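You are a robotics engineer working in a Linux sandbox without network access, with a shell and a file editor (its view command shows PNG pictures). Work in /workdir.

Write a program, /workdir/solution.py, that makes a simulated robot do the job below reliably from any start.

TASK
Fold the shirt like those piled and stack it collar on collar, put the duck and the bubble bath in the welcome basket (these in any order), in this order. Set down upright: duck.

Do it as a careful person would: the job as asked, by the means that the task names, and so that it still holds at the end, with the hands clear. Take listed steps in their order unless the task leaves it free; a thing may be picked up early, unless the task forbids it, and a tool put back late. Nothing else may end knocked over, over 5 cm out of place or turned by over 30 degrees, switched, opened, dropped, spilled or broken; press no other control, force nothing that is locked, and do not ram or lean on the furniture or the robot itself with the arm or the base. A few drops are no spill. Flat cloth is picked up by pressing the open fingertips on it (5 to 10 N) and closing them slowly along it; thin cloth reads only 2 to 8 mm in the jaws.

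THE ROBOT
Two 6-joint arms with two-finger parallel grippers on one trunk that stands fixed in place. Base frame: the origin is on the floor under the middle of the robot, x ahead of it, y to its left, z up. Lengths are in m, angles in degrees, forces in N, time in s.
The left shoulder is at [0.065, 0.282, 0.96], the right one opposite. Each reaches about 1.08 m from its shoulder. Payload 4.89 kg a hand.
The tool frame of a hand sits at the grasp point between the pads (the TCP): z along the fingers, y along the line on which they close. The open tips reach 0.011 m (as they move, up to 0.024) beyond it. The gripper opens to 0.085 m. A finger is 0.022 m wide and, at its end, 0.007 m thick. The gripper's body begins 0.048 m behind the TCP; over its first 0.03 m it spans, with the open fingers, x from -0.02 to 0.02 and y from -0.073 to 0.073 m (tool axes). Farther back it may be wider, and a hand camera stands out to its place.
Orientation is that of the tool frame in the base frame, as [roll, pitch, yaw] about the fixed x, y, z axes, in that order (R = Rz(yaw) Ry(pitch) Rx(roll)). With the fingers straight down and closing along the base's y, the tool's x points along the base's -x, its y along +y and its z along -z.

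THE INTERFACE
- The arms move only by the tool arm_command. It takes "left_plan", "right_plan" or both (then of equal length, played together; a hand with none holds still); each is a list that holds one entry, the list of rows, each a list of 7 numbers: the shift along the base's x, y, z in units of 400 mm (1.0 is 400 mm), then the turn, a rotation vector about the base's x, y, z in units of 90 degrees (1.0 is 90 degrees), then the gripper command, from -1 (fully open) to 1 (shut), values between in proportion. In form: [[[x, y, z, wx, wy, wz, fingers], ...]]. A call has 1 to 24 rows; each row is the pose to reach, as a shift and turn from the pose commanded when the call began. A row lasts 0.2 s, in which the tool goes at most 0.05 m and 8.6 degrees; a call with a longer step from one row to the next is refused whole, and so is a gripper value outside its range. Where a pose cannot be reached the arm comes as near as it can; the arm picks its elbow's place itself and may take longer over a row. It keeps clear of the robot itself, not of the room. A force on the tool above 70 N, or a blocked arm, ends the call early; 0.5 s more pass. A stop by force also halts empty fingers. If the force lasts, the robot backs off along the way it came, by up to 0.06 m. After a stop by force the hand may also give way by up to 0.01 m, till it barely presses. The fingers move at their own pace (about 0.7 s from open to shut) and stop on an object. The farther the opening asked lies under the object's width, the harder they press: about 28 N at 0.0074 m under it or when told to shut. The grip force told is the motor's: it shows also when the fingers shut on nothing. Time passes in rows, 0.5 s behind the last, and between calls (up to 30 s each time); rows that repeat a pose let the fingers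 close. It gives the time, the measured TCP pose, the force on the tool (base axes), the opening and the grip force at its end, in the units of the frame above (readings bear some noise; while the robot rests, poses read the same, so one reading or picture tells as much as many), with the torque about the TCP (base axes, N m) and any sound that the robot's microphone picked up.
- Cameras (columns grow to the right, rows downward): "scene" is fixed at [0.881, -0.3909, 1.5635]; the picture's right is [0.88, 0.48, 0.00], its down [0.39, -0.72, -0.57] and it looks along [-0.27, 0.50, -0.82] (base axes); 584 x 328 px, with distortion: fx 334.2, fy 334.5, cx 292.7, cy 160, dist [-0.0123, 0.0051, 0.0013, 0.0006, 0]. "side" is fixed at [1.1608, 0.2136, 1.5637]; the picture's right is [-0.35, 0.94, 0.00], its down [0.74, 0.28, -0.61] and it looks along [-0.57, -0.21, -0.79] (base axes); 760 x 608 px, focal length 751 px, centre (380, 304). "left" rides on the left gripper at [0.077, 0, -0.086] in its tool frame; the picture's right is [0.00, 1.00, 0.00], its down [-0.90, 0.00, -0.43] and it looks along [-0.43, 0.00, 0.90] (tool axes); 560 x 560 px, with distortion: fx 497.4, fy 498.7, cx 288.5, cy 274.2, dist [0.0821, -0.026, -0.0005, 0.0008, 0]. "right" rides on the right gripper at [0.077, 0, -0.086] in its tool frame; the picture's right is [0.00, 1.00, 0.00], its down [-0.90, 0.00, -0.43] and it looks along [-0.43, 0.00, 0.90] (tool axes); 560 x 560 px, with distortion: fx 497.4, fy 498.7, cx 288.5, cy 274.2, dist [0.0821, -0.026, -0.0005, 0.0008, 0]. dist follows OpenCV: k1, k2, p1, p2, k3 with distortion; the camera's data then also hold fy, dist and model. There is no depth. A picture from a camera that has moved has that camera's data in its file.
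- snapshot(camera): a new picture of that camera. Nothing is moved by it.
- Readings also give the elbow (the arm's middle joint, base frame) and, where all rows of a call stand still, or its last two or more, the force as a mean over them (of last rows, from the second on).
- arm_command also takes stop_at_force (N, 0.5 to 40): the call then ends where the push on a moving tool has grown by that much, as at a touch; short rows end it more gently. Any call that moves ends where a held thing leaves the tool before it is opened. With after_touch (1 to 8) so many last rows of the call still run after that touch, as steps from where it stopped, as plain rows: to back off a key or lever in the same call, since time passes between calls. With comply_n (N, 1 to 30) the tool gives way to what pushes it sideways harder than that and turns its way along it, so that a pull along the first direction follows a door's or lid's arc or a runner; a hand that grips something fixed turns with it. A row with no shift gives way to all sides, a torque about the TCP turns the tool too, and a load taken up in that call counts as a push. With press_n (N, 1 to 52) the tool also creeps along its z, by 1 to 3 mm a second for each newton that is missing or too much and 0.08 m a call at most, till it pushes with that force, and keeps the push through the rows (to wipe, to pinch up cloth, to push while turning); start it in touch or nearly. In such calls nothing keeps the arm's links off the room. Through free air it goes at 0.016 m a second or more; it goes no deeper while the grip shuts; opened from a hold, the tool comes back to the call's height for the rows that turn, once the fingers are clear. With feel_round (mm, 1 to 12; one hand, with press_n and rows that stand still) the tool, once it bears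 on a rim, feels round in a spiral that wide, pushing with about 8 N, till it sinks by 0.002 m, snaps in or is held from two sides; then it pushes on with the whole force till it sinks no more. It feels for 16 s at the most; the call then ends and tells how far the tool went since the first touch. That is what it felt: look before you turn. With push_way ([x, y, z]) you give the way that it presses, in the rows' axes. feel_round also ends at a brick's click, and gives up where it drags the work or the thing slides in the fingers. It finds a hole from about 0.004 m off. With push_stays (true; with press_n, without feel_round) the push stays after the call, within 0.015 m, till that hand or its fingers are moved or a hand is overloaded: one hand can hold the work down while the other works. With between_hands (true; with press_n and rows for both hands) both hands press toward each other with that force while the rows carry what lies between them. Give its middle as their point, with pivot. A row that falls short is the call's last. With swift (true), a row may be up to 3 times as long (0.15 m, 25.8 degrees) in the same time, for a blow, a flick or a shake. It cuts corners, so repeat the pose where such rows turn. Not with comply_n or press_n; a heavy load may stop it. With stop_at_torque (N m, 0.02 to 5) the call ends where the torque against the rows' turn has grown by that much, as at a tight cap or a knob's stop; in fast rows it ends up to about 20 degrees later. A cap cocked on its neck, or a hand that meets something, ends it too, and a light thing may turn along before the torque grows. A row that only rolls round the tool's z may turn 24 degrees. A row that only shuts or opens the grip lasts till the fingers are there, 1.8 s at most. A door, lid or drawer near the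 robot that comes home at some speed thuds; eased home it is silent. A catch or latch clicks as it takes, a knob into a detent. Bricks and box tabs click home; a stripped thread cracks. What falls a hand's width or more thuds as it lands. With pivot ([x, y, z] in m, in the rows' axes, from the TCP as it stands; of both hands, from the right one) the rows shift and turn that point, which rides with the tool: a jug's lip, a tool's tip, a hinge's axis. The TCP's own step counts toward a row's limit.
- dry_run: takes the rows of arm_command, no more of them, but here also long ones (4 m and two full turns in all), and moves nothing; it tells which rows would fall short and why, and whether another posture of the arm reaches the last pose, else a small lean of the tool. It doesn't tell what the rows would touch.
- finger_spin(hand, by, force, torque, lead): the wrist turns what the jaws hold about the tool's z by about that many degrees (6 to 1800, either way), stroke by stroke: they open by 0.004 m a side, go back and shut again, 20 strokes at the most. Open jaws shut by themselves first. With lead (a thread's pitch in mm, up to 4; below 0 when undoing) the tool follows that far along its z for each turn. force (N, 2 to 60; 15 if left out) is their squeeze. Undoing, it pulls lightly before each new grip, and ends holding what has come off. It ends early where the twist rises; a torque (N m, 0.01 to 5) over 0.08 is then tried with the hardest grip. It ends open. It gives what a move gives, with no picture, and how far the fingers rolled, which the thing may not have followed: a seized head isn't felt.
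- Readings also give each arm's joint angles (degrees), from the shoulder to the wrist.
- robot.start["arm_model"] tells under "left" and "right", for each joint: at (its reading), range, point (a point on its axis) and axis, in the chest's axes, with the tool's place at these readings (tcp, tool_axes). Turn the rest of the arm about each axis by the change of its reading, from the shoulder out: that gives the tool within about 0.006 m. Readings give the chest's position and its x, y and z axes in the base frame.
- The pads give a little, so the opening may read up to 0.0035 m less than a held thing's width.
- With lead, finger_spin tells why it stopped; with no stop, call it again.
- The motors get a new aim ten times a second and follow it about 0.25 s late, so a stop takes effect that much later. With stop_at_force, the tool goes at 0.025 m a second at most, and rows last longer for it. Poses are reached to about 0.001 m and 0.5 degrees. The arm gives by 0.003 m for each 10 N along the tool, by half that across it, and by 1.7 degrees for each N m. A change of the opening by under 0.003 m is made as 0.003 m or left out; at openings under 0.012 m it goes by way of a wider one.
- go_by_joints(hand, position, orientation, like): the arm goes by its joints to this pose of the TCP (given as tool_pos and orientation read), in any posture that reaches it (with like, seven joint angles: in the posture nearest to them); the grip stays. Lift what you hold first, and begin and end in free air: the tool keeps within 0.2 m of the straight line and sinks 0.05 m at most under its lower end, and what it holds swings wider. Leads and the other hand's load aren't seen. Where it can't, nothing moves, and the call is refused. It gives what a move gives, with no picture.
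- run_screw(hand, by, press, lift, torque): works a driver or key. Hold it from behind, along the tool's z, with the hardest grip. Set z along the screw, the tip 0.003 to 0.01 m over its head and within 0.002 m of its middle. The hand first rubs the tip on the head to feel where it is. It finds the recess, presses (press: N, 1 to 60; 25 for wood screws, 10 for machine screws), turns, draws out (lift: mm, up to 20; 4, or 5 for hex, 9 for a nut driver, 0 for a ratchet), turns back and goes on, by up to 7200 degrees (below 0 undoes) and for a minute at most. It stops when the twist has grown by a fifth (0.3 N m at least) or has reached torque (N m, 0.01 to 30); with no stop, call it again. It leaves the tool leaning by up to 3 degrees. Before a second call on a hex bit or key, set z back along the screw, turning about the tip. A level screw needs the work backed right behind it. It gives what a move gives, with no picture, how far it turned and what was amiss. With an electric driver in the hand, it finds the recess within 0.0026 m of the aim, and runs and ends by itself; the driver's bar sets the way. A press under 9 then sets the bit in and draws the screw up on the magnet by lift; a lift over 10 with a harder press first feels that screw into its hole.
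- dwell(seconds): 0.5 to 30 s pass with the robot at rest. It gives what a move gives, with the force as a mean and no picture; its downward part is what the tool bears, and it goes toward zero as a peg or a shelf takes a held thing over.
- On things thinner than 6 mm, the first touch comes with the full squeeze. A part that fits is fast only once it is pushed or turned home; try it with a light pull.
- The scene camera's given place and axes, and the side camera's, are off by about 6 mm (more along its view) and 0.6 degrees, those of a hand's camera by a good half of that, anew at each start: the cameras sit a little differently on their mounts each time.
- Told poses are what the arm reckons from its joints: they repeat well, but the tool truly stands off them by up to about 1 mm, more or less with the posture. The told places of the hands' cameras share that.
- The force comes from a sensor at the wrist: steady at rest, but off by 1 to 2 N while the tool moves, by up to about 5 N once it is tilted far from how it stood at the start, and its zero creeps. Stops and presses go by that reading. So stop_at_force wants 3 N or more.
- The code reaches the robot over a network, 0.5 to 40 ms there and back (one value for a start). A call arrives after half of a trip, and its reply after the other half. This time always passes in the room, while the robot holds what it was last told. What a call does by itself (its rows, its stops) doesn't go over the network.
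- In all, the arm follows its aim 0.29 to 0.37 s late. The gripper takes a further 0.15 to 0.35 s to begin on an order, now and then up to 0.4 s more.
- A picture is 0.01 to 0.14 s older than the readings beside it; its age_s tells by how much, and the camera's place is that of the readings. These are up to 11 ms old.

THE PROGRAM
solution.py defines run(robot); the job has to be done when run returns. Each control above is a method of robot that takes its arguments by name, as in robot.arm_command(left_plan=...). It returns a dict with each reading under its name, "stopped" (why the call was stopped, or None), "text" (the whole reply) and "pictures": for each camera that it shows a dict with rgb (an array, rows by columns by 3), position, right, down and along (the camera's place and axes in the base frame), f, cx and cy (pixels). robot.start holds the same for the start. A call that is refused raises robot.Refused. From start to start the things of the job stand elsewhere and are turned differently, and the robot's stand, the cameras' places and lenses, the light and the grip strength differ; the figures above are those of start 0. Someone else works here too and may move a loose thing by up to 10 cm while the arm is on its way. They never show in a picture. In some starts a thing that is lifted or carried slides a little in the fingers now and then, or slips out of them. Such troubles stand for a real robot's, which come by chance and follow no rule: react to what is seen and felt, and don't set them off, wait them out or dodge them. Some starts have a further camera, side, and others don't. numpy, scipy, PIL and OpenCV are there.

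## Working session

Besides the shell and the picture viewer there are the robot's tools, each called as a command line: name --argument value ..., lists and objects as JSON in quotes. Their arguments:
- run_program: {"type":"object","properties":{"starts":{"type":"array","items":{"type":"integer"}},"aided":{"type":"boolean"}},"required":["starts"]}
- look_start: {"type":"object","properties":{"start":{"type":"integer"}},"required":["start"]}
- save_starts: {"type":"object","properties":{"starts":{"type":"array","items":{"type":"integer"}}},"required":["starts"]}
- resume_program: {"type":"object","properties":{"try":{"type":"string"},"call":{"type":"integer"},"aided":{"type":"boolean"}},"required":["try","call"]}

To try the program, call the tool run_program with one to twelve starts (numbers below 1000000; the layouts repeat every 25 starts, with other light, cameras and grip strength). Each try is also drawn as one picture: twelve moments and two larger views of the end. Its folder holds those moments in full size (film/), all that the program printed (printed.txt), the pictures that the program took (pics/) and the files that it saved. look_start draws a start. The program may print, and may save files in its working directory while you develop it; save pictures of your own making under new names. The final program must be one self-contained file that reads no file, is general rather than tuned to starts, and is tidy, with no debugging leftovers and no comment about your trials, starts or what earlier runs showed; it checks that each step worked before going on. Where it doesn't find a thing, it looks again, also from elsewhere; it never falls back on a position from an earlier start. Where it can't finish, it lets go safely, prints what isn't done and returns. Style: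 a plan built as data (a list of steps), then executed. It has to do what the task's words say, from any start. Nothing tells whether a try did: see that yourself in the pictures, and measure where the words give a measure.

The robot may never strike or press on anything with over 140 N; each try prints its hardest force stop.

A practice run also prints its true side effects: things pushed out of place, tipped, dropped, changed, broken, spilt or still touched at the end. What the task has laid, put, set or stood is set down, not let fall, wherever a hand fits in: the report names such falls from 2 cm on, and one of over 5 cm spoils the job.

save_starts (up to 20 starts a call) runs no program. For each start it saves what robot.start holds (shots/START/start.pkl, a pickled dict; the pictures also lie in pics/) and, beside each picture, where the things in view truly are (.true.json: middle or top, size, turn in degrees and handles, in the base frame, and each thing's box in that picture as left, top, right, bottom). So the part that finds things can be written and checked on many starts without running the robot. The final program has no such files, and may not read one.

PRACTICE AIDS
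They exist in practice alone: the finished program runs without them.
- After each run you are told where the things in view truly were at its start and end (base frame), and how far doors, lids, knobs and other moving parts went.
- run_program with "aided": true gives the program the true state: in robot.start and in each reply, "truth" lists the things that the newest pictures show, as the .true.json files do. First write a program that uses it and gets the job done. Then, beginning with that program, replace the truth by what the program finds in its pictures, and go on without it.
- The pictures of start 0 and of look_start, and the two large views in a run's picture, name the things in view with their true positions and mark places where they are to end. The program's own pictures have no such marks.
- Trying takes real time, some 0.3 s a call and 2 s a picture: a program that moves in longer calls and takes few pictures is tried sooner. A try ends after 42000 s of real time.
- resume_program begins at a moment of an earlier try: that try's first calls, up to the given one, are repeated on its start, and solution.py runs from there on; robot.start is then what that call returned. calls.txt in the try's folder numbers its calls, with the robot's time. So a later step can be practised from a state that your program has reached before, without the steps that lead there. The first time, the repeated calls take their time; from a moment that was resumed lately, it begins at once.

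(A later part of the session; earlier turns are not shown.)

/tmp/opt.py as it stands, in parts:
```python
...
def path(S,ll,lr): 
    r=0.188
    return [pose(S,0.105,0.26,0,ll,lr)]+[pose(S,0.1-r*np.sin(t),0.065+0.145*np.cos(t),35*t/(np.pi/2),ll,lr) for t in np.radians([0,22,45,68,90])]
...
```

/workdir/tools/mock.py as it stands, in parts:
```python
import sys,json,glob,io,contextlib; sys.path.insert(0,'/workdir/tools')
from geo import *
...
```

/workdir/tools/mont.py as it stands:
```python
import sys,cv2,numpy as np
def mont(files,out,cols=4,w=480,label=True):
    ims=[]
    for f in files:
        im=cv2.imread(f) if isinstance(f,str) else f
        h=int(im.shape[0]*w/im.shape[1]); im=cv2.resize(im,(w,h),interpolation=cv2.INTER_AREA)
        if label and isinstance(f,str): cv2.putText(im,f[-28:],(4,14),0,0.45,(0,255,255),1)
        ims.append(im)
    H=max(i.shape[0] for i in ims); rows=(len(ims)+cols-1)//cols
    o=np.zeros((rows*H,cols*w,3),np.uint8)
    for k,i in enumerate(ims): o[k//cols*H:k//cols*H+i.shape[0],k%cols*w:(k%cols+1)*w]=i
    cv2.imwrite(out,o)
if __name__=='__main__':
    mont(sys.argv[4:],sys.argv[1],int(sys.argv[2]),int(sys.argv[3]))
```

run_program --starts '[1012,1020,1018,1019,1023,1010,1015,1001,19,18,1016]' --aided true

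```text
start 1012: the program ran to its end; ended at 211 s after 170 calls; force stops 0; side effects: bubble bath on the floor; picture: runs/027_start1012/film.png
truly, at the start (base frame, m): blue sleep shirt middle [0.845, -0.185, 0.742], its own corners (two of the hem, then the upper outer ends) [[0.635, -0.041, 0.742], [0.645, -0.342, 0.743], [0.954, -0.411, 0.743], [0.938, 0.049, 0.743]], the middle of its top edge [1.025, -0.179, 0.742], 100% lying open; duck middle [0.663, 0.242, 0.767], turned 98.0 degrees; welcome basket top [0.85, 0.215, 0.747], turned 0.0 degrees; bubble bath middle [0.642, 0.161, 0.786], turned 108.0 degrees; welcome basket middle [0.85, 0.215, 0.775], turned 0.0 degrees
truly, at the end (base frame, m): blue sleep shirt middle [0.781, -0.53, 0.793], its own corners (two of the hem, then the upper outer ends) [[0.859, -0.503, 0.785], [0.83, -0.583, 0.789], [0.845, -0.528, 0.784], [0.821, -0.582, 0.797]], the middle of its top edge [0.89, -0.548, 0.775], 30% lying open; duck middle [0.663, 0.242, 0.767], turned 98.0 degrees; welcome basket top [0.85, 0.215, 0.747], turned 0.0 degrees; bubble bath middle [0.738, 0.153, 0.016], turned 85.0 degrees
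Another go at the bubble bath: stopped in row 9 (left hand): the held thing left the tool; the commanded pose is now the measured one.
Could not stand the duck and the bubble bath in the basket: the bubble bath is nowhere to be seen.
Could not stand the duck and the bubble bath in the basket: the bubble bath is nowhere to be seen.
Could not stand the duck and the bubble bath in the basket: the bubble bath is nowhere to be seen.
Could not stand the duck and the bubble bath in the basket: the bubble bath is nowhere to be seen.
Could not stand the duck and the bubble bath in the basket: the bubble bath is nowhere to be seen.
Not done: stand the duck and the bubble bath in the basket.

start 1020: the program ran to its end; ended at 146 s after 79 calls; force stops 0; side effects: none; picture: runs/027_start1020/film.png
truly, at the start (base frame, m): blue sleep shirt middle [0.845, -0.335, 0.742], its own corners (two of the hem, then the upper outer ends) [[0.635, -0.191, 0.742], [0.645, -0.492, 0.743], [0.954, -0.561, 0.743], [0.938, -0.101, 0.743]], the middle of its top edge [1.025, -0.329, 0.742], 100% lying open; duck middle [0.663, 0.153, 0.767], turned -59.0 degrees; welcome basket top [0.85, 0.065, 0.747], turned 0.0 degrees; bubble bath middle [0.688, 0.037, 0.786], turned 165.0 degrees; welcome basket middle [0.85, 0.065, 0.775], turned 0.0 degrees; folded blue sleep shirt middle [0.764, -0.682, 0.77], turned -90.0 degrees; folded blue sleep shirt middle [0.771, -0.688, 0.75], turned -92.0 degrees
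truly, at the end (base frame, m): blue sleep shirt middle [0.753, -0.674, 0.794], its own corners (two of the hem, then the upper outer ends) [[0.827, -0.645, 0.783], [0.819, -0.709, 0.785], [0.817, -0.708, 0.792], [0.798, -0.691, 0.8]], the middle of its top edge [0.869, -0.668, 0.784], 32% lying open; duck middle [0.663, 0.153, 0.767], turned -59.0 degrees; welcome basket top [0.85, 0.065, 0.747], turned 0.0 degrees; bubble bath middle [0.688, 0.037, 0.786], turned 165.0 degrees
The shirt is on its pile; the duck and the bubble bath stand in the basket.

start 1018: the program ran to its end; ended at 133 s after 77 calls; force stops 0; side effects: none; picture: runs/027_start1018/film.png
truly, at the start (base frame, m): blue sleep shirt middle [0.845, -0.185, 0.742], its own corners (two of the hem, then the upper outer ends) [[0.635, -0.041, 0.742], [0.645, -0.342, 0.743], [0.954, -0.411, 0.743], [0.938, 0.049, 0.743]], the middle of its top edge [1.025, -0.179, 0.742], 100% lying open; duck middle [0.683, 0.263, 0.767], turned 123.0 degrees; welcome basket top [0.85, 0.215, 0.747], turned 0.0 degrees; bubble bath middle [0.689, 0.096, 0.786], turned -93.0 degrees; welcome basket middle [0.85, 0.215, 0.775], turned 0.0 degrees
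truly, at the end (base frame, m): blue sleep shirt middle [0.754, -0.508, 0.793], its own corners (two of the hem, then the upper outer ends) [[0.824, -0.451, 0.788], [0.811, -0.581, 0.79], [0.802, -0.491, 0.786], [0.815, -0.538, 0.79]], the middle of its top edge [0.866, -0.52, 0.778], 32% lying open; duck middle [0.683, 0.263, 0.767], turned 123.0 degrees; welcome basket top [0.85, 0.215, 0.747], turned 0.0 degrees; bubble bath middle [0.689, 0.096, 0.786], turned -93.0 degrees
The shirt is on its pile; the duck and the bubble bath stand in the basket.

start 1019: the program ran to its end; ended at 151 s after 85 calls; force stops 0; side effects: none; picture: runs/027_start1019/film.png
truly, at the start (base frame, m): blue sleep shirt middle [0.845, -0.185, 0.742], its own corners (two of the hem, then the upper outer ends) [[0.635, -0.041, 0.742], [0.645, -0.342, 0.743], [0.954, -0.411, 0.743], [0.938, 0.049, 0.743]], the middle of its top edge [1.025, -0.179, 0.742], 100% lying open; duck middle [0.694, 0.272, 0.767], turned 102.0 degrees; welcome basket top [0.85, 0.215, 0.747], turned 0.0 degrees; bubble bath middle [0.656, 0.198, 0.786], turned 6.0 degrees; welcome basket middle [0.85, 0.215, 0.775], turned 0.0 degrees
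truly, at the end (base frame, m): blue sleep shirt middle [0.754, -0.509, 0.794], its own corners (two of the hem, then the upper outer ends) [[0.812, -0.469, 0.782], [0.817, -0.542, 0.783], [0.812, -0.541, 0.788], [0.804, -0.501, 0.791]], the middle of its top edge [0.872, -0.486, 0.767], 33% lying open; duck middle [0.694, 0.272, 0.767], turned 102.0 degrees; welcome basket top [0.85, 0.215, 0.747], turned 0.0 degrees; bubble bath middle [0.656, 0.198, 0.786], turned 6.0 degrees
The shirt is on its pile; the duck and the bubble bath stand in the basket.

start 1023: the program ran to its end; ended at 149 s after 84 calls; force stops 0; side effects: none; picture: runs/027_start1023/film.png
truly, at the start (base frame, m): blue sleep shirt middle [0.895, -0.285, 0.742], its own corners (two of the hem, then the upper outer ends) [[0.685, -0.141, 0.742], [0.695, -0.442, 0.743], [1.004, -0.511, 0.743], [0.988, -0.051, 0.743]], the middle of its top edge [1.075, -0.279, 0.742], 100% lying open; duck middle [0.725, 0.205, 0.767], turned -166.0 degrees; welcome basket top [0.9, 0.115, 0.747], turned 0.0 degrees; bubble bath middle [0.732, 0.123, 0.786], turned -94.0 degrees
truly, at the end (base frame, m): blue sleep shirt middle [0.859, -0.621, 0.794], its own corners (two of the hem, then the upper outer ends) [[0.949, -0.605, 0.791], [0.893, -0.697, 0.79], [0.925, -0.665, 0.782], [0.891, -0.667, 0.793]], the middle of its top edge [0.96, -0.646, 0.782], 31% lying open; duck middle [0.725, 0.205, 0.767], turned -166.0 degrees; welcome basket top [0.9, 0.115, 0.747], turned 0.0 degrees; bubble bath middle [0.732, 0.123, 0.786], turned -94.0 degrees
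The shirt is on its pile; the duck and the bubble bath stand in the basket.

start 1010: the program ran to its end; ended at 246 s after 131 calls; force stops 0; side effects: none; picture: runs/027_start1010/film.png
truly, at the start (base frame, m): blue sleep shirt middle [0.845, -0.285, 0.742], its own corners (two of the hem, then the upper outer ends) [[0.635, -0.141, 0.742], [0.645, -0.442, 0.743], [0.954, -0.511, 0.743], [0.938, -0.051, 0.743]], the middle of its top edge [1.025, -0.279, 0.742], 100% lying open; duck middle [0.683, 0.184, 0.767], turned 112.0 degrees; welcome basket top [0.85, 0.115, 0.747], turned 0.0 degrees; bubble bath middle [0.68, 0.038, 0.786], turned 104.0 degrees; welcome basket middle [0.85, 0.115, 0.775], turned 0.0 degrees
truly, at the end (base frame, m): blue sleep shirt middle [0.87, -0.238, 0.747], its own corners (two of the hem, then the upper outer ends) [[0.676, -0.171, 0.742], [0.666, -0.338, 0.742], [0.966, -0.427, 0.742], [0.976, -0.111, 0.744]], the middle of its top edge [1.044, -0.218, 0.751], 67% lying open; duck middle [0.683, 0.184, 0.767], turned 112.0 degrees; welcome basket top [0.85, 0.115, 0.747], turned 0.0 degrees; bubble bath middle [0.68, 0.038, 0.786], turned 104.0 degrees
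Could not fold the sides of the shirt under: test drop.
Could not fold the sides of the shirt under: the fingers did not catch the cloth.
Could not fold the sides of the shirt under: the fingers did not catch the cloth.
Could not fold the sides of the shirt under: the fingers did not catch the cloth.
Could not fold the sides of the shirt under: the fingers did not catch the cloth.
Not done: fold the sides of the shirt under; slide the pile within reach of both hands; fold the shirt onto the pile, collar on collar.

start 1015: the program ran to its end; ended at 219 s after 115 calls; force stops 0; side effects: shirt pile was pushed out of place; picture: runs/027_start1015/film.png
truly, at the start (base frame, m): blue sleep shirt middle [0.895, -0.185, 0.742], its own corners (two of the hem, then the upper outer ends) [[0.685, -0.041, 0.742], [0.695, -0.342, 0.743], [1.004, -0.411, 0.743], [0.988, 0.049, 0.743]], the middle of its top edge [1.075, -0.179, 0.742], 100% lying open; duck middle [0.745, 0.24, 0.767], turned 178.0 degrees; welcome basket top [0.9, 0.215, 0.747], turned 0.0 degrees; bubble bath middle [0.721, 0.131, 0.786], turned 128.0 degrees; welcome basket middle [0.9, 0.215, 0.775], turned 0.0 degrees
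truly, at the end (base frame, m): blue sleep shirt middle [0.727, -0.386, 0.793], its own corners (two of the hem, then the upper outer ends) [[0.741, -0.33, 0.782], [0.79, -0.401, 0.791], [0.82, -0.402, 0.782], [0.789, -0.357, 0.795]], the middle of its top edge [0.812, -0.32, 0.779], 33% lying open; duck middle [0.745, 0.24, 0.767], turned 178.0 degrees; welcome basket top [0.9, 0.215, 0.747], turned 0.0 degrees; bubble bath middle [0.721, 0.131, 0.786], turned 128.0 degrees; folded blue sleep shirt middle [0.719, -0.367, 0.77], turned -70.0 degrees; folded blue sleep shirt middle [0.726, -0.367, 0.75], turned -72.0 degrees
Could not fold the sides of the shirt under: test drop.
Could not fold the sides of the shirt under: the fingers did not catch the cloth.
The shirt is on its pile; the duck and the bubble bath stand in the basket.

start 1001: the program ran to its end; ended at 177 s after 106 calls; force stops 0; side effects: shirt pile was pushed out of place; picture: runs/027_start1001/film.png
truly, at the start (base frame, m): blue sleep shirt middle [0.895, -0.335, 0.742], its own corners (two of the hem, then the upper outer ends) [[0.685, -0.191, 0.742], [0.695, -0.492, 0.743], [1.004, -0.561, 0.743], [0.988, -0.101, 0.743]], the middle of its top edge [1.075, -0.329, 0.742], 100% lying open; duck middle [0.736, 0.114, 0.767], turned -62.0 degrees; welcome basket top [0.9, 0.065, 0.747], turned 0.0 degrees; bubble bath middle [0.719, 0.004, 0.786], turned 97.0 degrees
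truly, at the end (base frame, m): blue sleep shirt middle [0.86, -0.24, 0.749], its own corners (two of the hem, then the upper outer ends) [[0.675, -0.185, 0.742], [0.701, -0.272, 0.741], [0.913, -0.207, 0.741], [0.938, -0.292, 0.746]], the middle of its top edge [1.018, -0.245, 0.742], 46% lying open; duck middle [0.736, 0.114, 0.767], turned -62.0 degrees; welcome basket top [0.9, 0.065, 0.747], turned 0.0 degrees; bubble bath middle [0.719, 0.004, 0.786], turned 97.0 degrees; folded blue sleep shirt middle [0.717, -0.459, 0.77], turned -57.0 degrees
Could not fold the shirt onto the pile, collar on collar: test drop.
Could not fold the sides of the shirt under: a hand fell 0.054 m short of its goal.
Could not fold the sides of the shirt under: a hand fell 0.057 m short of its goal.
Could not fold the sides of the shirt under: a hand fell 0.058 m short of its goal.
Could not fold the sides of the shirt under: a hand fell 0.056 m short of its goal.
Not done: fold the sides of the shirt under; slide the pile within reach of both hands; fold the shirt onto the pile, collar on collar.

start 19: the program ran to its end; ended at 146 s after 96 calls; force stops 0; side effects: shirt pile was pushed out of place; picture: runs/027_start19/film.png
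truly, at the start (base frame, m): blue sleep shirt middle [0.845, -0.185, 0.742], its own corners (two of the hem, then the upper outer ends) [[0.635, -0.041, 0.742], [0.645, -0.342, 0.743], [0.954, -0.411, 0.743], [0.938, 0.049, 0.743]], the middle of its top edge [1.025, -0.179, 0.742], 100% lying open; duck middle [0.694, 0.272, 0.767], turned 102.0 degrees; welcome basket top [0.85, 0.215, 0.747], turned 0.0 degrees; bubble bath middle [0.656, 0.198, 0.786], turned 6.0 degrees; welcome basket middle [0.85, 0.215, 0.775], turned 0.0 degrees
truly, at the end (base frame, m): blue sleep shirt middle [0.839, -0.143, 0.75], its own corners (two of the hem, then the upper outer ends) [[0.677, -0.133, 0.742], [0.687, -0.174, 0.742], [0.894, -0.095, 0.741], [0.91, -0.18, 0.745]], the middle of its top edge [0.988, -0.146, 0.742], 42% lying open; duck middle [0.694, 0.272, 0.767], turned 102.0 degrees; welcome basket top [0.85, 0.215, 0.747], turned 0.0 degrees; bubble bath middle [0.656, 0.198, 0.786], turned 6.0 degrees; folded blue sleep shirt middle [0.668, -0.353, 0.77], turned -74.0 degrees; folded blue sleep shirt middle [0.675, -0.354, 0.75], turned -77.0 degrees
Could not fold the shirt onto the pile, collar on collar: test drop.
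Could not fold the sides of the shirt under: a hand fell 0.043 m short of its goal.
Could not fold the sides of the shirt under: a hand fell 0.041 m short of its goal.
Could not fold the sides of the shirt under: a hand fell 0.038 m short of its goal.
Could not fold the sides of the shirt under: a hand fell 0.040 m short of its goal.
Not done: fold the sides of the shirt under; slide the pile within reach of both hands; fold the shirt onto the pile, collar on collar.

start 18: the program ran to its end; ended at 99 s after 83 calls; force stops 0; side effects: none; picture: runs/027_start18/film.png
truly, at the start (base frame, m): blue sleep shirt middle [0.845, -0.185, 0.742], its own corners (two of the hem, then the upper outer ends) [[0.635, -0.041, 0.742], [0.645, -0.342, 0.743], [0.954, -0.411, 0.743], [0.938, 0.049, 0.743]], the middle of its top edge [1.025, -0.179, 0.742], 100% lying open; duck middle [0.683, 0.263, 0.767], turned 123.0 degrees; welcome basket top [0.85, 0.215, 0.747], turned 0.0 degrees; bubble bath middle [0.689, 0.096, 0.786], turned -93.0 degrees; welcome basket middle [0.85, 0.215, 0.775], turned 0.0 degrees; folded blue sleep shirt middle [0.77, -0.511, 0.77], turned -90.0 degrees; folded blue sleep shirt middle [0.776, -0.517, 0.75], turned -92.0 degrees
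truly, at the end (base frame, m): blue sleep shirt middle [0.961, -0.097, 0.767], its own corners (two of the hem, then the upper outer ends) [[0.902, -0.046, 0.742], [0.918, -0.09, 0.741], [0.986, -0.133, 0.741], [0.915, -0.053, 0.779]], the middle of its top edge [1.005, -0.142, 0.772], 16% lying open; duck middle [0.683, 0.263, 0.767], turned 123.0 degrees; welcome basket top [0.85, 0.215, 0.747], turned 0.0 degrees; bubble bath middle [0.689, 0.096, 0.786], turned -93.0 degrees
Could not fold the sides of the shirt under: test drop.
Could not fold the sides of the shirt under: the shirt is nowhere to be seen.
Could not fold the sides of the shirt under: the shirt is nowhere to be seen.
Could not fold the sides of the shirt under: the shirt is nowhere to be seen.
Could not fold the sides of the shirt under: the shirt is nowhere to be seen.
Not done: fold the sides of the shirt under; slide the pile within reach of both hands; fold the shirt onto the pile, collar on collar.

start 1016: the program ran to its end; ended at 100 s after 83 calls; force stops 0; side effects: sleep shirt on the floor; picture: runs/027_start1016/film.png
truly, at the start (base frame, m): blue sleep shirt middle [0.895, -0.135, 0.742], its own corners (two of the hem, then the upper outer ends) [[0.685, 0.009, 0.742], [0.695, -0.292, 0.743], [1.004, -0.361, 0.743], [0.988, 0.099, 0.743]], the middle of its top edge [1.075, -0.129, 0.742], 100% lying open; duck middle [0.749, 0.211, 0.767], turned -83.0 degrees; welcome basket top [0.9, 0.265, 0.747], turned 0.0 degrees; bubble bath middle [0.745, 0.371, 0.786], turned -9.0 degrees; welcome basket middle [0.9, 0.265, 0.775], turned 0.0 degrees
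truly, at the end (base frame, m): blue sleep shirt middle [0.641, -0.046, 0.025], its own corners (two of the hem, then the upper outer ends) [[0.611, -0.08, 0.085], [0.526, -0.091, 0.002], [0.701, -0.123, 0.001], [0.645, 0.072, 0.001]], the middle of its top edge [0.706, -0.019, 0.002], 24% lying open; duck middle [0.749, 0.211, 0.767], turned -83.0 degrees; welcome basket top [0.9, 0.265, 0.747], turned 0.0 degrees; bubble bath middle [0.745, 0.371, 0.786], turned -9.0 degrees
Could not fold the sides of the shirt under: test drop.
Could not fold the sides of the shirt under: the shirt is nowhere to be seen.
Could not fold the sides of the shirt under: the shirt is nowhere to be seen.
Could not fold the sides of the shirt under: the shirt is nowhere to be seen.
Could not fold the sides of the shirt under: the shirt is nowhere to be seen.
Not done: fold the sides of the shirt under; slide the pile within reach of both hands; fold the shirt onto the pile, collar on collar.
```

```bash
cd /workdir && python3 tools/rep.py pni 027_start1012 027_start1020 027_start1018 027_start1019 027_start1023 027_start1015 | cut -c1-420; grep cwd runs/027_start1012/log.jsonl; cat > tools/calls.py <<'E'
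import sys,json,numpy as np
r,a,b=sys.argv[1],float(sys.argv[2]),float(sys.argv[3]); t=0
for l in open(f'runs/{r}/log.jsonl'):
    e=json.loads(l)
    if e['tag']=='c':
        t=e['t']
        if a<=t<=b: print('%.1f n%d'%(t,e['n']),*[x[:5] for x in e['o']],*['%s %.3f %.3f %.3f F%.0f,%.0f,%.0f w%.1f'%(h,*e[h][:2],e[h][2]-0.74,*e[h][3:6],1000*e[h][6]) for h in 'lr' if h in e],(e['st'] or '')[11:50])
    elif a<=t<=b and e['tag'] in('survey','shirt'): print(e['tag'],json.loads(l,parse_float=lambda x:round(float(x),3))[{'survey':'s','shirt':'shirt'}[e['tag']]])
E
python3 tools/calls.py 027_start1012 120 165
```

```text
027:1012 {steps:7} (0.790 -0.539 -11)b3,-7 >(0.661 -0.352 18/12) (0.660 -0.351 16)b6,-3 >(0.665 -0.359 10/12) (0.666 -0.358 11)b7,-2 (0.671 -0.359 15)b7,-2 >(0.792 -0.543 -11/-11) (0.787 -0.539 -9)b2,-5 strip 182 w8,5 seen 209x194 C 90,90 99,-89 -88,77 -84,-83 neck 106,7 hem 66,43 57,-42 top 35 Another go at the bubble bath: stopped in row 9 (left hand): the held thing left the tool; the commanded pose is now the mea
027:1015 {drop:[1,right,5]} (0.831 -0.544 0)b7,-6 >(0.713 -0.361 26/21) (0.714 -0.361 25)b6,-4 >(0.717 -0.368 18/21) (0.718 -0.369 21)b7,-2 (0.726 -0.378 28)b7,-2 strip 194 w2,6 seen 211x211 C 57,102 75,-130 -98,52 -87,-99 neck 103,12 hem 33,27 55,-56 top 40 Could not fold the sides of the shirt under: test drop. Could not fold the sides of the shirt under: the fingers did not catch the cloth.
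027:1018 {steps:6,press:12} (0.763 -0.511 0)b6,-6 >(0.659 -0.349 15/12) (0.660 -0.349 15)b7,-3 >(0.661 -0.356 10/12) (0.662 -0.357 10)b7,-3 (0.663 -0.354 16)b7,-3 >(0.765 -0.514 0/0) (0.758 -0.509 -0)b5,-5 strip 171 w8,7 seen 215x200 C 86,96 101,-82 -94,72 -93,-72 neck 104,1 hem 55,65 56,-65 top 37
027:1019 {steps:6} (0.765 -0.509 1)b7,-6 >(0.664 -0.350 16/13) (0.665 -0.348 16)b6,-3 (0.674 -0.344 17)b6,-3 >(0.767 -0.512 1/1) (0.763 -0.506 12)b7,-2 >(0.768 -0.512 1/1) (0.761 -0.508 12)b7,-3 >(0.769 -0.510 1/1) (0.763 -0.507 12)b7,-3 strip 182 w6,4 seen 214x202 C 86,87 95,-87 -78,89 -93,-94 neck 117,-2 hem 60,23 55,-50 top 44
027:1020 {steps:6} (0.762 -0.684 0)b7,-6 >(0.663 -0.447 32/25) (0.663 -0.447 31)b4,-7 >(0.667 -0.454 23/25) (0.667 -0.453 25)b6,-4 (0.673 -0.456 32)b6,-4 >(0.763 -0.687 0/0) (0.766 -0.676 2)b5,-4 strip 183 w5,4 seen 211x201 C 75,92 74,-96 -84,78 -85,-91 neck 106,1 hem 63,22 58,-42 top 40
027:1023 {steps:6,eh:0.045} (0.858 -0.634 -18)b3,-7 >(0.710 -0.430 40/30) (0.711 -0.426 40)b-1,-10 >(0.712 -0.437 26/30) (0.712 -0.435 30)b4,-6 (0.717 -0.442 40)b4,-6 >(0.861 -0.638 -18/-18) (0.858 -0.634 -16)b2,-9 strip 168 w6,5 seen 209x212 C 74,107 92,-93 -90,82 -90,-76 neck 95,21 hem 68,54 56,-53 top 40
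{"tag": "cwd", "d": "/workdir/runs/027_start1012"}
120.6 n12 stop_ r 0.670 -0.359 0.063 F1,-0,2 w85.1 row 8 (right hand): the force on the to
122.8 n8 press push_ r 0.671 -0.359 0.061 F1,1,8 w86.0 
125.7 n11 press push_ r 0.792 -0.541 0.060 F-1,4,7 w86.5 
126.8 n2 r 0.791 -0.542 0.135 F1,0,-2 w85.1 
129.4 n10 r 0.774 -0.485 0.303 F0,0,-2 w85.1 
132.0 n9 r 0.500 -0.251 0.335 F-0,-0,-0 w85.1 
133.8 n5 l 0.650 0.176 0.406 F-0,1,-0 w85.1 
134.7 n1 l 0.650 0.176 0.406 F-0,1,-0 w85.1 
136.0 n1 l 0.650 0.176 0.406 F-0,1,-0 w85.1 
137.8 n5 l 0.661 0.242 0.197 F-0,1,0 w85.1 
139.3 n2 l 0.642 0.162 0.196 F0,2,-0 w85.1 
survey [[[0.664, 0.242, 10.0], 0, 0.0], [[0.641, 0.161, 0.0], 0, 0.0]]
141.9 n9 l 0.640 0.162 0.186 F-0,0,-0 w70.3 
143.1 n2 l 0.640 0.161 0.116 F-0,0,0 w56.3 
146.4 n13 stop_ l 0.640 0.160 0.057 F-0,0,0 w56.3 
148.7 n1 l 0.640 0.160 0.057 F-0,1,0 w32.5 
150.9 n19 l 0.699 0.189 0.171 F-0,1,-0 w26.0 row 9 (left hand): the held thing left 
151.8 n1 l 0.699 0.189 0.200 F-0,2,-0 w26.0 
152.7 n1 r 0.500 -0.251 0.336 F-0,0,0 w85.1 
154.3 n5 l 0.651 0.176 0.410 F0,1,-0 w85.1 
155.2 n1 l 0.651 0.176 0.410 F0,1,-0 w85.1 
156.6 n1 l 0.651 0.176 0.410 F0,1,-1 w85.1 
157.7 n2 l 0.622 0.206 0.450 F0,0,0 w85.1 
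159.0 n3 l 0.591 0.317 0.470 F-0,1,0 w85.1 
160.7 n5 l 0.591 0.136 0.469 F0,1,0 w85.1 
162.2 n4 l 0.691 0.226 0.430 F-0,0,0 w85.1 
163.9 n5 l 0.500 0.300 0.339 F0,0,0 w85.1 r 0.500 -0.251 0.335 F-0,0,0 w85.1 
```

View /workdir/v/a.png

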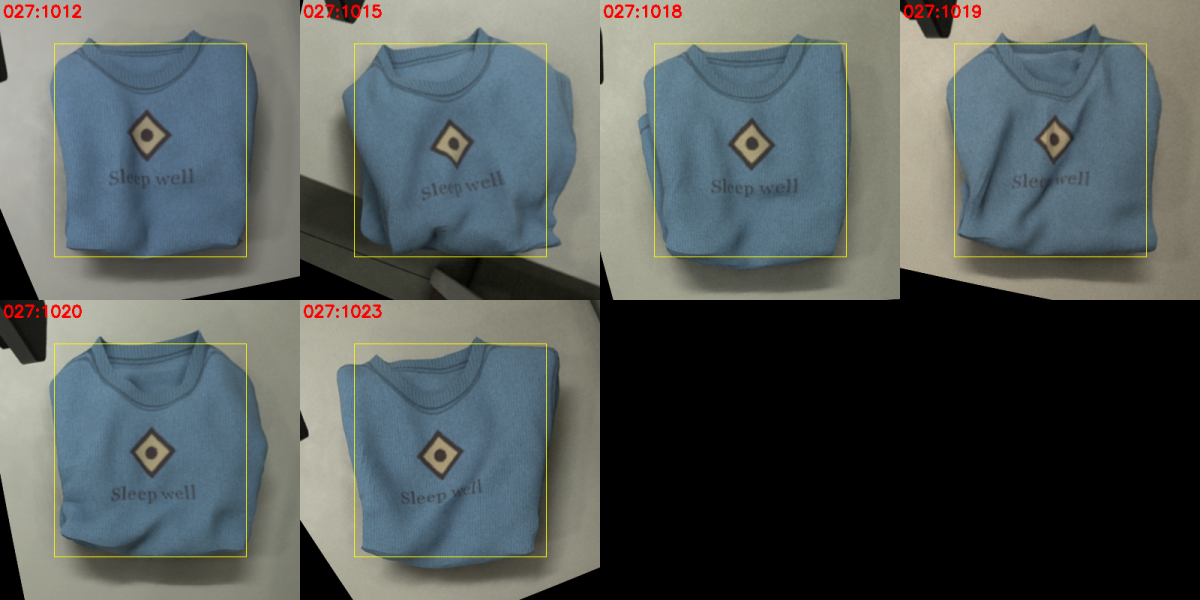

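```bash
cd /workdir && python3 tools/calls.py 027_start1010 15 100 | cut -c1-150; cat > tools/pick.py <<'E'
import sys,glob,cv2; sys.path.insert(0,'/workdir/tools')
from mont import mont
import numpy as np
ims=[]
for a in sys.argv[2:]:
    r,ks=a.split(':')
    for k in ks.split(','):
        f=glob.glob(f'runs/{r}/film/{int(k[1:]):02d}_*') if k[0]=='f' else sorted(glob.glob(f'runs/{r}/pics/*_right.png'))[int(k[1:]):][:1] if k[0]=='r' else sorted(glob.glob(f'runs/{r}/pics/*_left.png'))[int(k[1:]):][:1] if k[0]=='l' else glob.glob(f'runs/{r}/{k}.png')
        im=cv2.imread(f[0]); im=np.clip(im*(190/np.percentile(im,95)),0,255).astype(np.uint8); s=max(im.shape[:2]); o=np.zeros((s,s,3),np.uint8); o[:im.shape[0],:im.shape[1]]=im
        cv2.putText(o,r[9:]+' '+f[0].split('/')[-1][:-4],(4,30),0,1,(0,0,255),2); ims.append(o)
mont(ims,'v/a.png',int(sys.argv[1]),1280//int(sys.argv[1]))
E
python3 tools/pick.py 4 027_start1010:r5,r7 027_start1015:r5,r7,dev_strip0 027_start1001:r14 027_start19:r14 027_start18:r6
```

```text
15.1 n8 l 0.500 0.300 0.339 F0,0,1 w85.1 
15.9 n1 r 0.600 -0.296 0.460 F0,1,0 w85.1 
16.9 n1 r 0.600 -0.296 0.460 F-0,1,0 w85.1 
shirt [[0.632, -0.296, 2.0], 0.388, 0.3]
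19.9 n11 r 0.973 -0.201 0.175 F-1,0,2 w24.8 
23.2 n13 l 0.643 -0.209 0.175 F-0,0,1 w25.2 
24.6 n3 l 0.653 -0.209 0.045 F-0,1,2 w25.2 r 0.983 -0.201 0.045 F-1,0,2 w24.8 
26.4 n9 stop_ l 0.654 -0.209 0.028 F0,0,2 w25.6 row 6 (left hand): the force on the too
28.1 n9 stop_ r 0.983 -0.201 0.029 F-1,0,3 w24.8 row 6 (right hand): the force on the to
35.3 n4 press push_ l 0.654 -0.210 0.028 F0,1,7 w4.0 r 0.983 -0.202 0.029 F-1,0,7 w4.0 
39.0 n1 l 0.648 -0.179 0.151 F0,1,1 w0.0 
39.0 n5 l 0.648 -0.179 0.151 F0,1,1 w0.0 r 0.977 -0.177 0.152 F-1,1,1 w4.0 
41.2 n8 l 0.653 -0.209 0.032 F0,1,1 w0.0 r 0.983 -0.201 0.035 F-1,0,4 w4.0 
43.2 n1 l 0.653 -0.209 0.032 F-0,1,1 w44.5 r 0.983 -0.201 0.034 F-1,1,3 w45.2 
44.6 n4 l 0.653 -0.209 0.182 F-0,1,1 w44.5 r 0.983 -0.202 0.184 F-1,1,1 w45.2 
45.4 n1 l 0.653 -0.209 0.197 F-0,2,1 w44.5 r 0.983 -0.201 0.197 F-1,1,1 w45.2 
49.5 n13 l 0.500 0.301 0.336 F0,0,0 w85.1 r 0.500 -0.250 0.337 F0,0,0 w85.1 
51.2 n1 l 0.500 0.301 0.336 F0,0,0 w85.1 
52.6 n4 r 0.600 -0.296 0.457 F-1,0,0 w85.1 
53.7 n2 r 0.599 -0.242 0.458 F-1,0,0 w85.1 
shirt [[0.664, -0.24, -1.5], 0.382, 0.196]
56.8 n12 r 1.009 -0.167 0.173 F-2,1,2 w25.6 
60.0 n12 l 0.680 -0.155 0.171 F-0,1,1 w25.2 
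61.2 n3 l 0.691 -0.155 0.042 F-0,1,1 w25.2 r 1.021 -0.166 0.043 F-1,1,2 w25.2 
62.8 n9 stop_ l 0.691 -0.155 0.029 F-0,1,3 w25.2 row 5 (left hand): the force on the too
64.5 n9 stop_ r 1.021 -0.167 0.027 F-2,0,3 w25.6 row 6 (right hand): the force on the to
67.1 n4 press push_ l 0.691 -0.156 0.028 F-0,0,8 w0.0 r 1.021 -0.167 0.027 F-2,-0,8 w0.0 
69.0 n1 l 0.691 -0.156 0.028 F-1,1,2 w24.8 r 1.021 -0.167 0.027 F-1,0,2 w24.8 
69.8 n1 l 0.691 -0.155 0.041 F0,1,1 w24.8 r 1.021 -0.167 0.041 F-2,1,1 w24.8 
71.4 n9 stop_ l 0.691 -0.155 0.028 F-0,1,2 w24.8 row 5 (left hand): the force on the too
73.0 n9 stop_ r 1.020 -0.167 0.027 F-1,0,3 w24.8 row 5 (right hand): the force on the to
80.2 n4 press push_ l 0.691 -0.155 0.028 F-1,2,7 w3.2 r 1.021 -0.168 0.026 F-0,-1,8 w0.0 
81.8 n1 l 0.690 -0.155 0.028 F-0,2,3 w24.8 r 1.021 -0.168 0.027 F-1,1,2 w24.8 
82.8 n1 l 0.691 -0.154 0.042 F-0,1,1 w24.8 r 1.020 -0.166 0.041 F-2,1,1 w24.8 
84.4 n9 stop_ l 0.691 -0.155 0.028 F0,1,3 w24.8 row 5 (left hand): the force on the too
86.0 n9 stop_ r 1.020 -0.166 0.027 F-1,0,3 w24.8 row 6 (right hand): the force on the to
92.9 n4 press push_ l 0.691 -0.155 0.028 F0,1,7 w2.9 r 1.020 -0.166 0.026 F0,-1,6 w0.0 
94.7 n1 l 0.691 -0.155 0.028 F0,2,3 w24.8 r 1.020 -0.166 0.027 F-1,1,1 w24.8 
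96.1 n4 l 0.691 -0.155 0.196 F-0,1,1 w24.8 r 1.020 -0.166 0.196 F-1,0,2 w24.8 
99.3 n13 l 0.500 0.300 0.336 F1,0,0 w84.8 r 0.500 -0.249 0.337 F0,-0,-1 w85.1 
```

View /workdir/v/a.png

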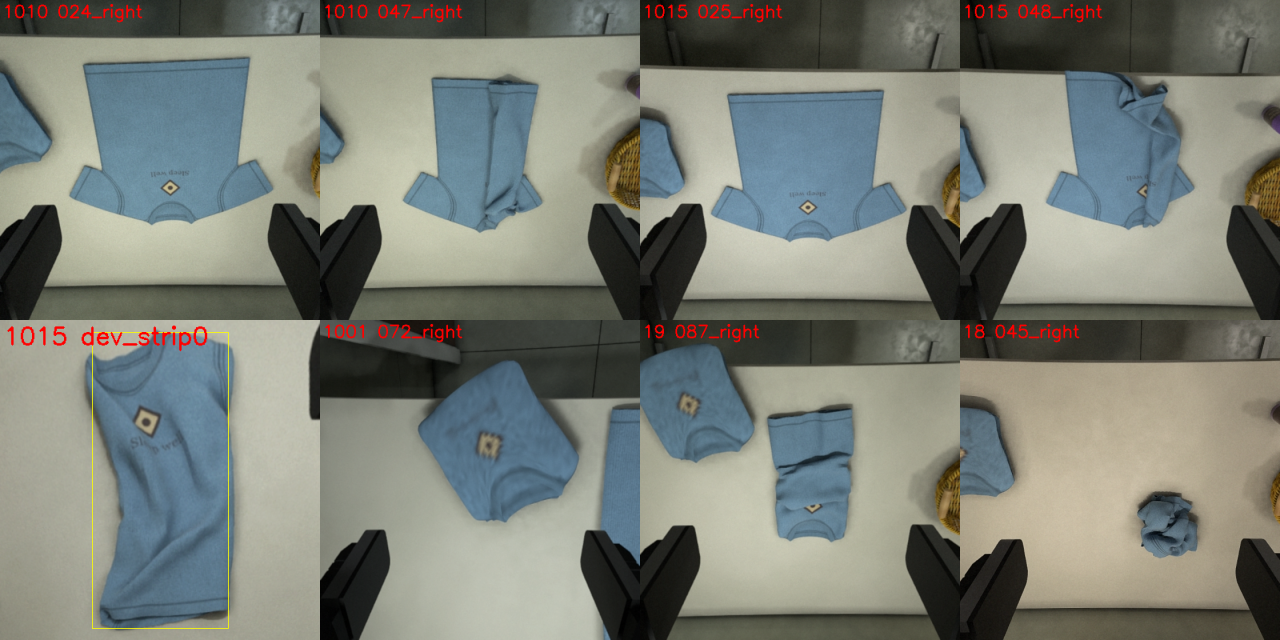

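```bash
cd /workdir && for r in runs/010_start44 runs/010_start69 runs/018_start144 runs/018_start169; do echo == $r; grep -B3 -A1 "left the tool" $r/printed.txt | cut -c1-200; done; ls runs | sed 's/.*start//' | sort -n | uniq -c | awk '{printf "%s:%s ",$2,$1}'; echo; grep -h "Another" runs/02[2-4]*/printed.txt | cut -c1-120 | sort | uniq -c; grep -l "" runs/010_*/printed.txt runs/018_*/printed.txt
```

```text
== runs/010_start44
STOPPED stopped in row 4 (left hand): the force on the tool changed by as much as was asked; the c
STOPPED stopped in row 5 (right hand): the force on the tool changed by as much as was asked; the 
w [0.0081, 0.0]
STOPPED stopped in row 3 (left hand): the held thing left the tool; the commanded pose is now the 
== runs/010_start69
STOPPED stopped in row 21 (right hand): the force on the tool passed its limit at 86 N (the readin
STOPPED stopped in row 4 (left hand): the force on the tool changed by as much as was asked; the c
STOPPED stopped in row 5 (right hand): the force on the tool changed by as much as was asked; the 
STOPPED stopped in row 3 (right hand): the held thing left the tool; the commanded pose is now the
w [0.0187, 0.0209]
== runs/018_start144
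SHORT right [-0.155  0.012 -0.005]
rect [ 0.866 -0.551] 0.0 [0.002 0.007] fill 0.50
w [0.0]
STOPPED 80.0 row 3 (right hand): the held thing left the tool; the commanded pose 
== runs/018_start169
SHORT right [-0.062 -0.039  0.067]
rect [ 0.866 -0.474] 0.0 [0.004 0.023] fill 0.56
w [0.0]
STOPPED 71.4 row 3 (right hand): the held thing left the tool; the commanded pose 
0:2 1:2 2:3 3:1 4:2 5:2 6:2 7:2 8:4 9:1 10:1 13:1 16:3 18:6 19:6 21:1 22:2 44:5 69:5 94:5 119:5 144:5 169:4 194:10 219:4 244:3 269:2 294:2 1001:2 1010:2 1012:2 1015:2 1016:1 1018:2 1019:2 1020:2 1023:2 
runs/010_start119/printed.txt
runs/010_start144/printed.txt
runs/010_start169/printed.txt
runs/010_start19/printed.txt
runs/010_start194/printed.txt
runs/010_start219/printed.txt
runs/010_start244/printed.txt
runs/010_start269/printed.txt
runs/010_start294/printed.txt
runs/010_start44/printed.txt
runs/010_start69/printed.txt
runs/010_start94/printed.txt
runs/018_start119/printed.txt
runs/018_start144/printed.txt
runs/018_start169/printed.txt
runs/018_start19/printed.txt
runs/018_start194/printed.txt
runs/018_start219/printed.txt
runs/018_start44/printed.txt
runs/018_start69/printed.txt
runs/018_start94/printed.txt
```

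```bash
cd /workdir && python3 tools/pick.py 5 027_start1012:dev_strip0 027_start1018:dev_strip0 027_start1019:dev_strip0 027_start1020:dev_strip0 027_start1023:dev_strip0 027_start1012:dev_stack0 027_start1018:dev_stack0 027_start1019:dev_stack0 027_start1020:dev_stack0 027_start1023:dev_stack0; for s in 1012 1018 1019 1020 1023; do echo $s; python3 tools/calls.py 027_start$s 15 70 | grep "n4 press" | head -3| cut -c1-140; grep '"f"' runs/027_start$s/log.jsonl; done
```

```text
1012
35.8 n4 press push_ l 0.661 -0.108 0.029 F-0,3,7 w3.6 r 0.991 -0.101 0.028 F-0,-1,7 w2.8 
{"tag": "f", "f": [[-0.7, 4.5, 0.4], [0.4, -0.6, 3.9]]}
1018
34.3 n4 press push_ l 0.656 -0.107 0.028 F1,-0,8 w3.7 r 0.986 -0.098 0.027 F1,-0,6 w4.1 
{"tag": "f", "f": [[0.2, 1.1, 2.4], [2.5, 0.5, 2.1]]}
1019
36.9 n4 press push_ l 0.662 -0.106 0.028 F-1,1,7 w2.0 r 0.992 -0.097 0.028 F-3,0,7 w3.2 
{"tag": "f", "f": [[-4.9, 1.4, 1.2], [-1.6, 0.3, -0.3]]}
1020
41.1 n4 press push_ l 0.662 -0.257 0.028 F0,2,8 w2.8 r 0.992 -0.247 0.027 F0,0,7 w3.9 
{"tag": "f", "f": [[1.4, 2.1, 0.4], [0.2, 1.4, 1.1]]}
1023
35.9 n4 press push_ l 0.711 -0.204 0.027 F2,-0,6 w1.5 r 1.040 -0.199 0.028 F-1,-0,8 w3.4 
49.0 n4 press push_ l 0.710 -0.204 0.027 F1,0,7 w3.4 r 1.040 -0.197 0.028 F-1,-0,8 w4.2 
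{"tag": "f", "f": [[1.0, -0.8, 0.0], [-0.3, -1.3, 0.9]]}
```

View /workdir/v/a.png

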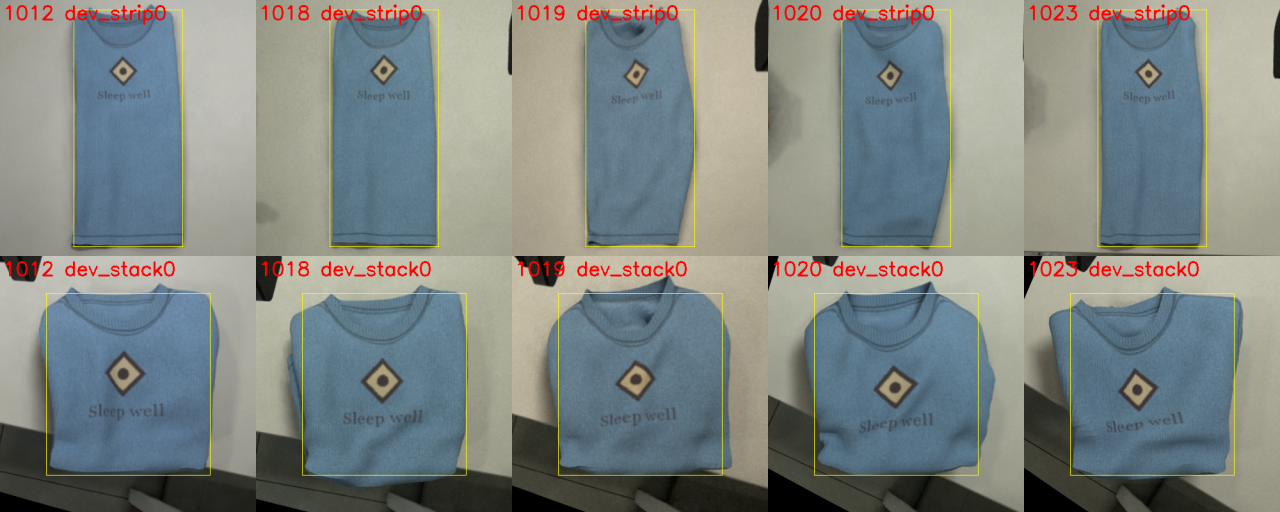

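```bash
cd /workdir && for s in 1012 1018 1019 1020 1023; do echo $s; python3 tools/calls.py 027_start$s 15 70 | grep -A2 "n4 press" | grep -B1 -A1 " n1[2-5] l" | head -3| cut -c1-140; done; python3 tools/pick.py 7 026_start1001:dev_strip0 026_start1010:dev_strip0 026_start1015:dev_strip0 026_start1018:dev_strip0 026_start1019:dev_strip0 026_start1020:dev_strip0 026_start1023:dev_strip0
```

```text
1012
35.8 n4 press push_ l 0.661 -0.108 0.029 F-0,3,7 w3.6 r 0.991 -0.101 0.028 F-0,-1,7 w2.8 
38.8 n12 l 0.623 -0.098 0.331 F1,3,-0 w3.1 r 0.954 -0.099 0.332 F0,-1,2 w2.8 
43.8 n21 l 0.653 -0.069 0.030 F0,1,3 w3.6 r 0.984 -0.069 0.031 F0,-1,4 w2.8 
1018
34.3 n4 press push_ l 0.656 -0.107 0.028 F1,-0,8 w3.7 r 0.986 -0.098 0.027 F1,-0,6 w4.1 
37.3 n12 l 0.618 -0.097 0.332 F0,1,0 w3.3 r 0.948 -0.097 0.330 F2,-0,0 w3.7 
42.1 n21 l 0.648 -0.067 0.030 F0,-0,2 w3.3 r 0.978 -0.067 0.030 F2,-1,3 w4.1 
1019
36.9 n4 press push_ l 0.662 -0.106 0.028 F-1,1,7 w2.0 r 0.992 -0.097 0.028 F-3,0,7 w3.2 
40.0 n12 l 0.624 -0.096 0.331 F-2,1,0 w2.0 r 0.954 -0.097 0.330 F-2,2,-0 w2.7 
44.9 n21 l 0.654 -0.066 0.030 F-2,1,1 w2.0 r 0.983 -0.067 0.030 F-2,0,1 w3.2 
1020
41.1 n4 press push_ l 0.662 -0.257 0.028 F0,2,8 w2.8 r 0.992 -0.247 0.027 F0,0,7 w3.9 
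44.2 n12 l 0.625 -0.179 0.330 F1,1,-0 w2.0 r 0.955 -0.180 0.329 F0,0,-1 w3.9 
49.2 n21 l 0.654 -0.149 0.028 F1,0,-0 w2.0 r 0.984 -0.150 0.028 F1,-0,2 w3.9 
1023
49.0 n4 press push_ l 0.710 -0.204 0.027 F1,0,7 w3.4 r 1.040 -0.197 0.028 F-1,-0,8 w4.2 
52.8 n12 l 0.649 -0.158 0.331 F1,-1,-1 w2.3 r 0.979 -0.159 0.332 F-1,1,1 w4.2 
57.6 n21 l 0.679 -0.128 0.030 F1,-1,2 w2.3 r 1.009 -0.129 0.030 F-1,-0,3 w4.2 
```

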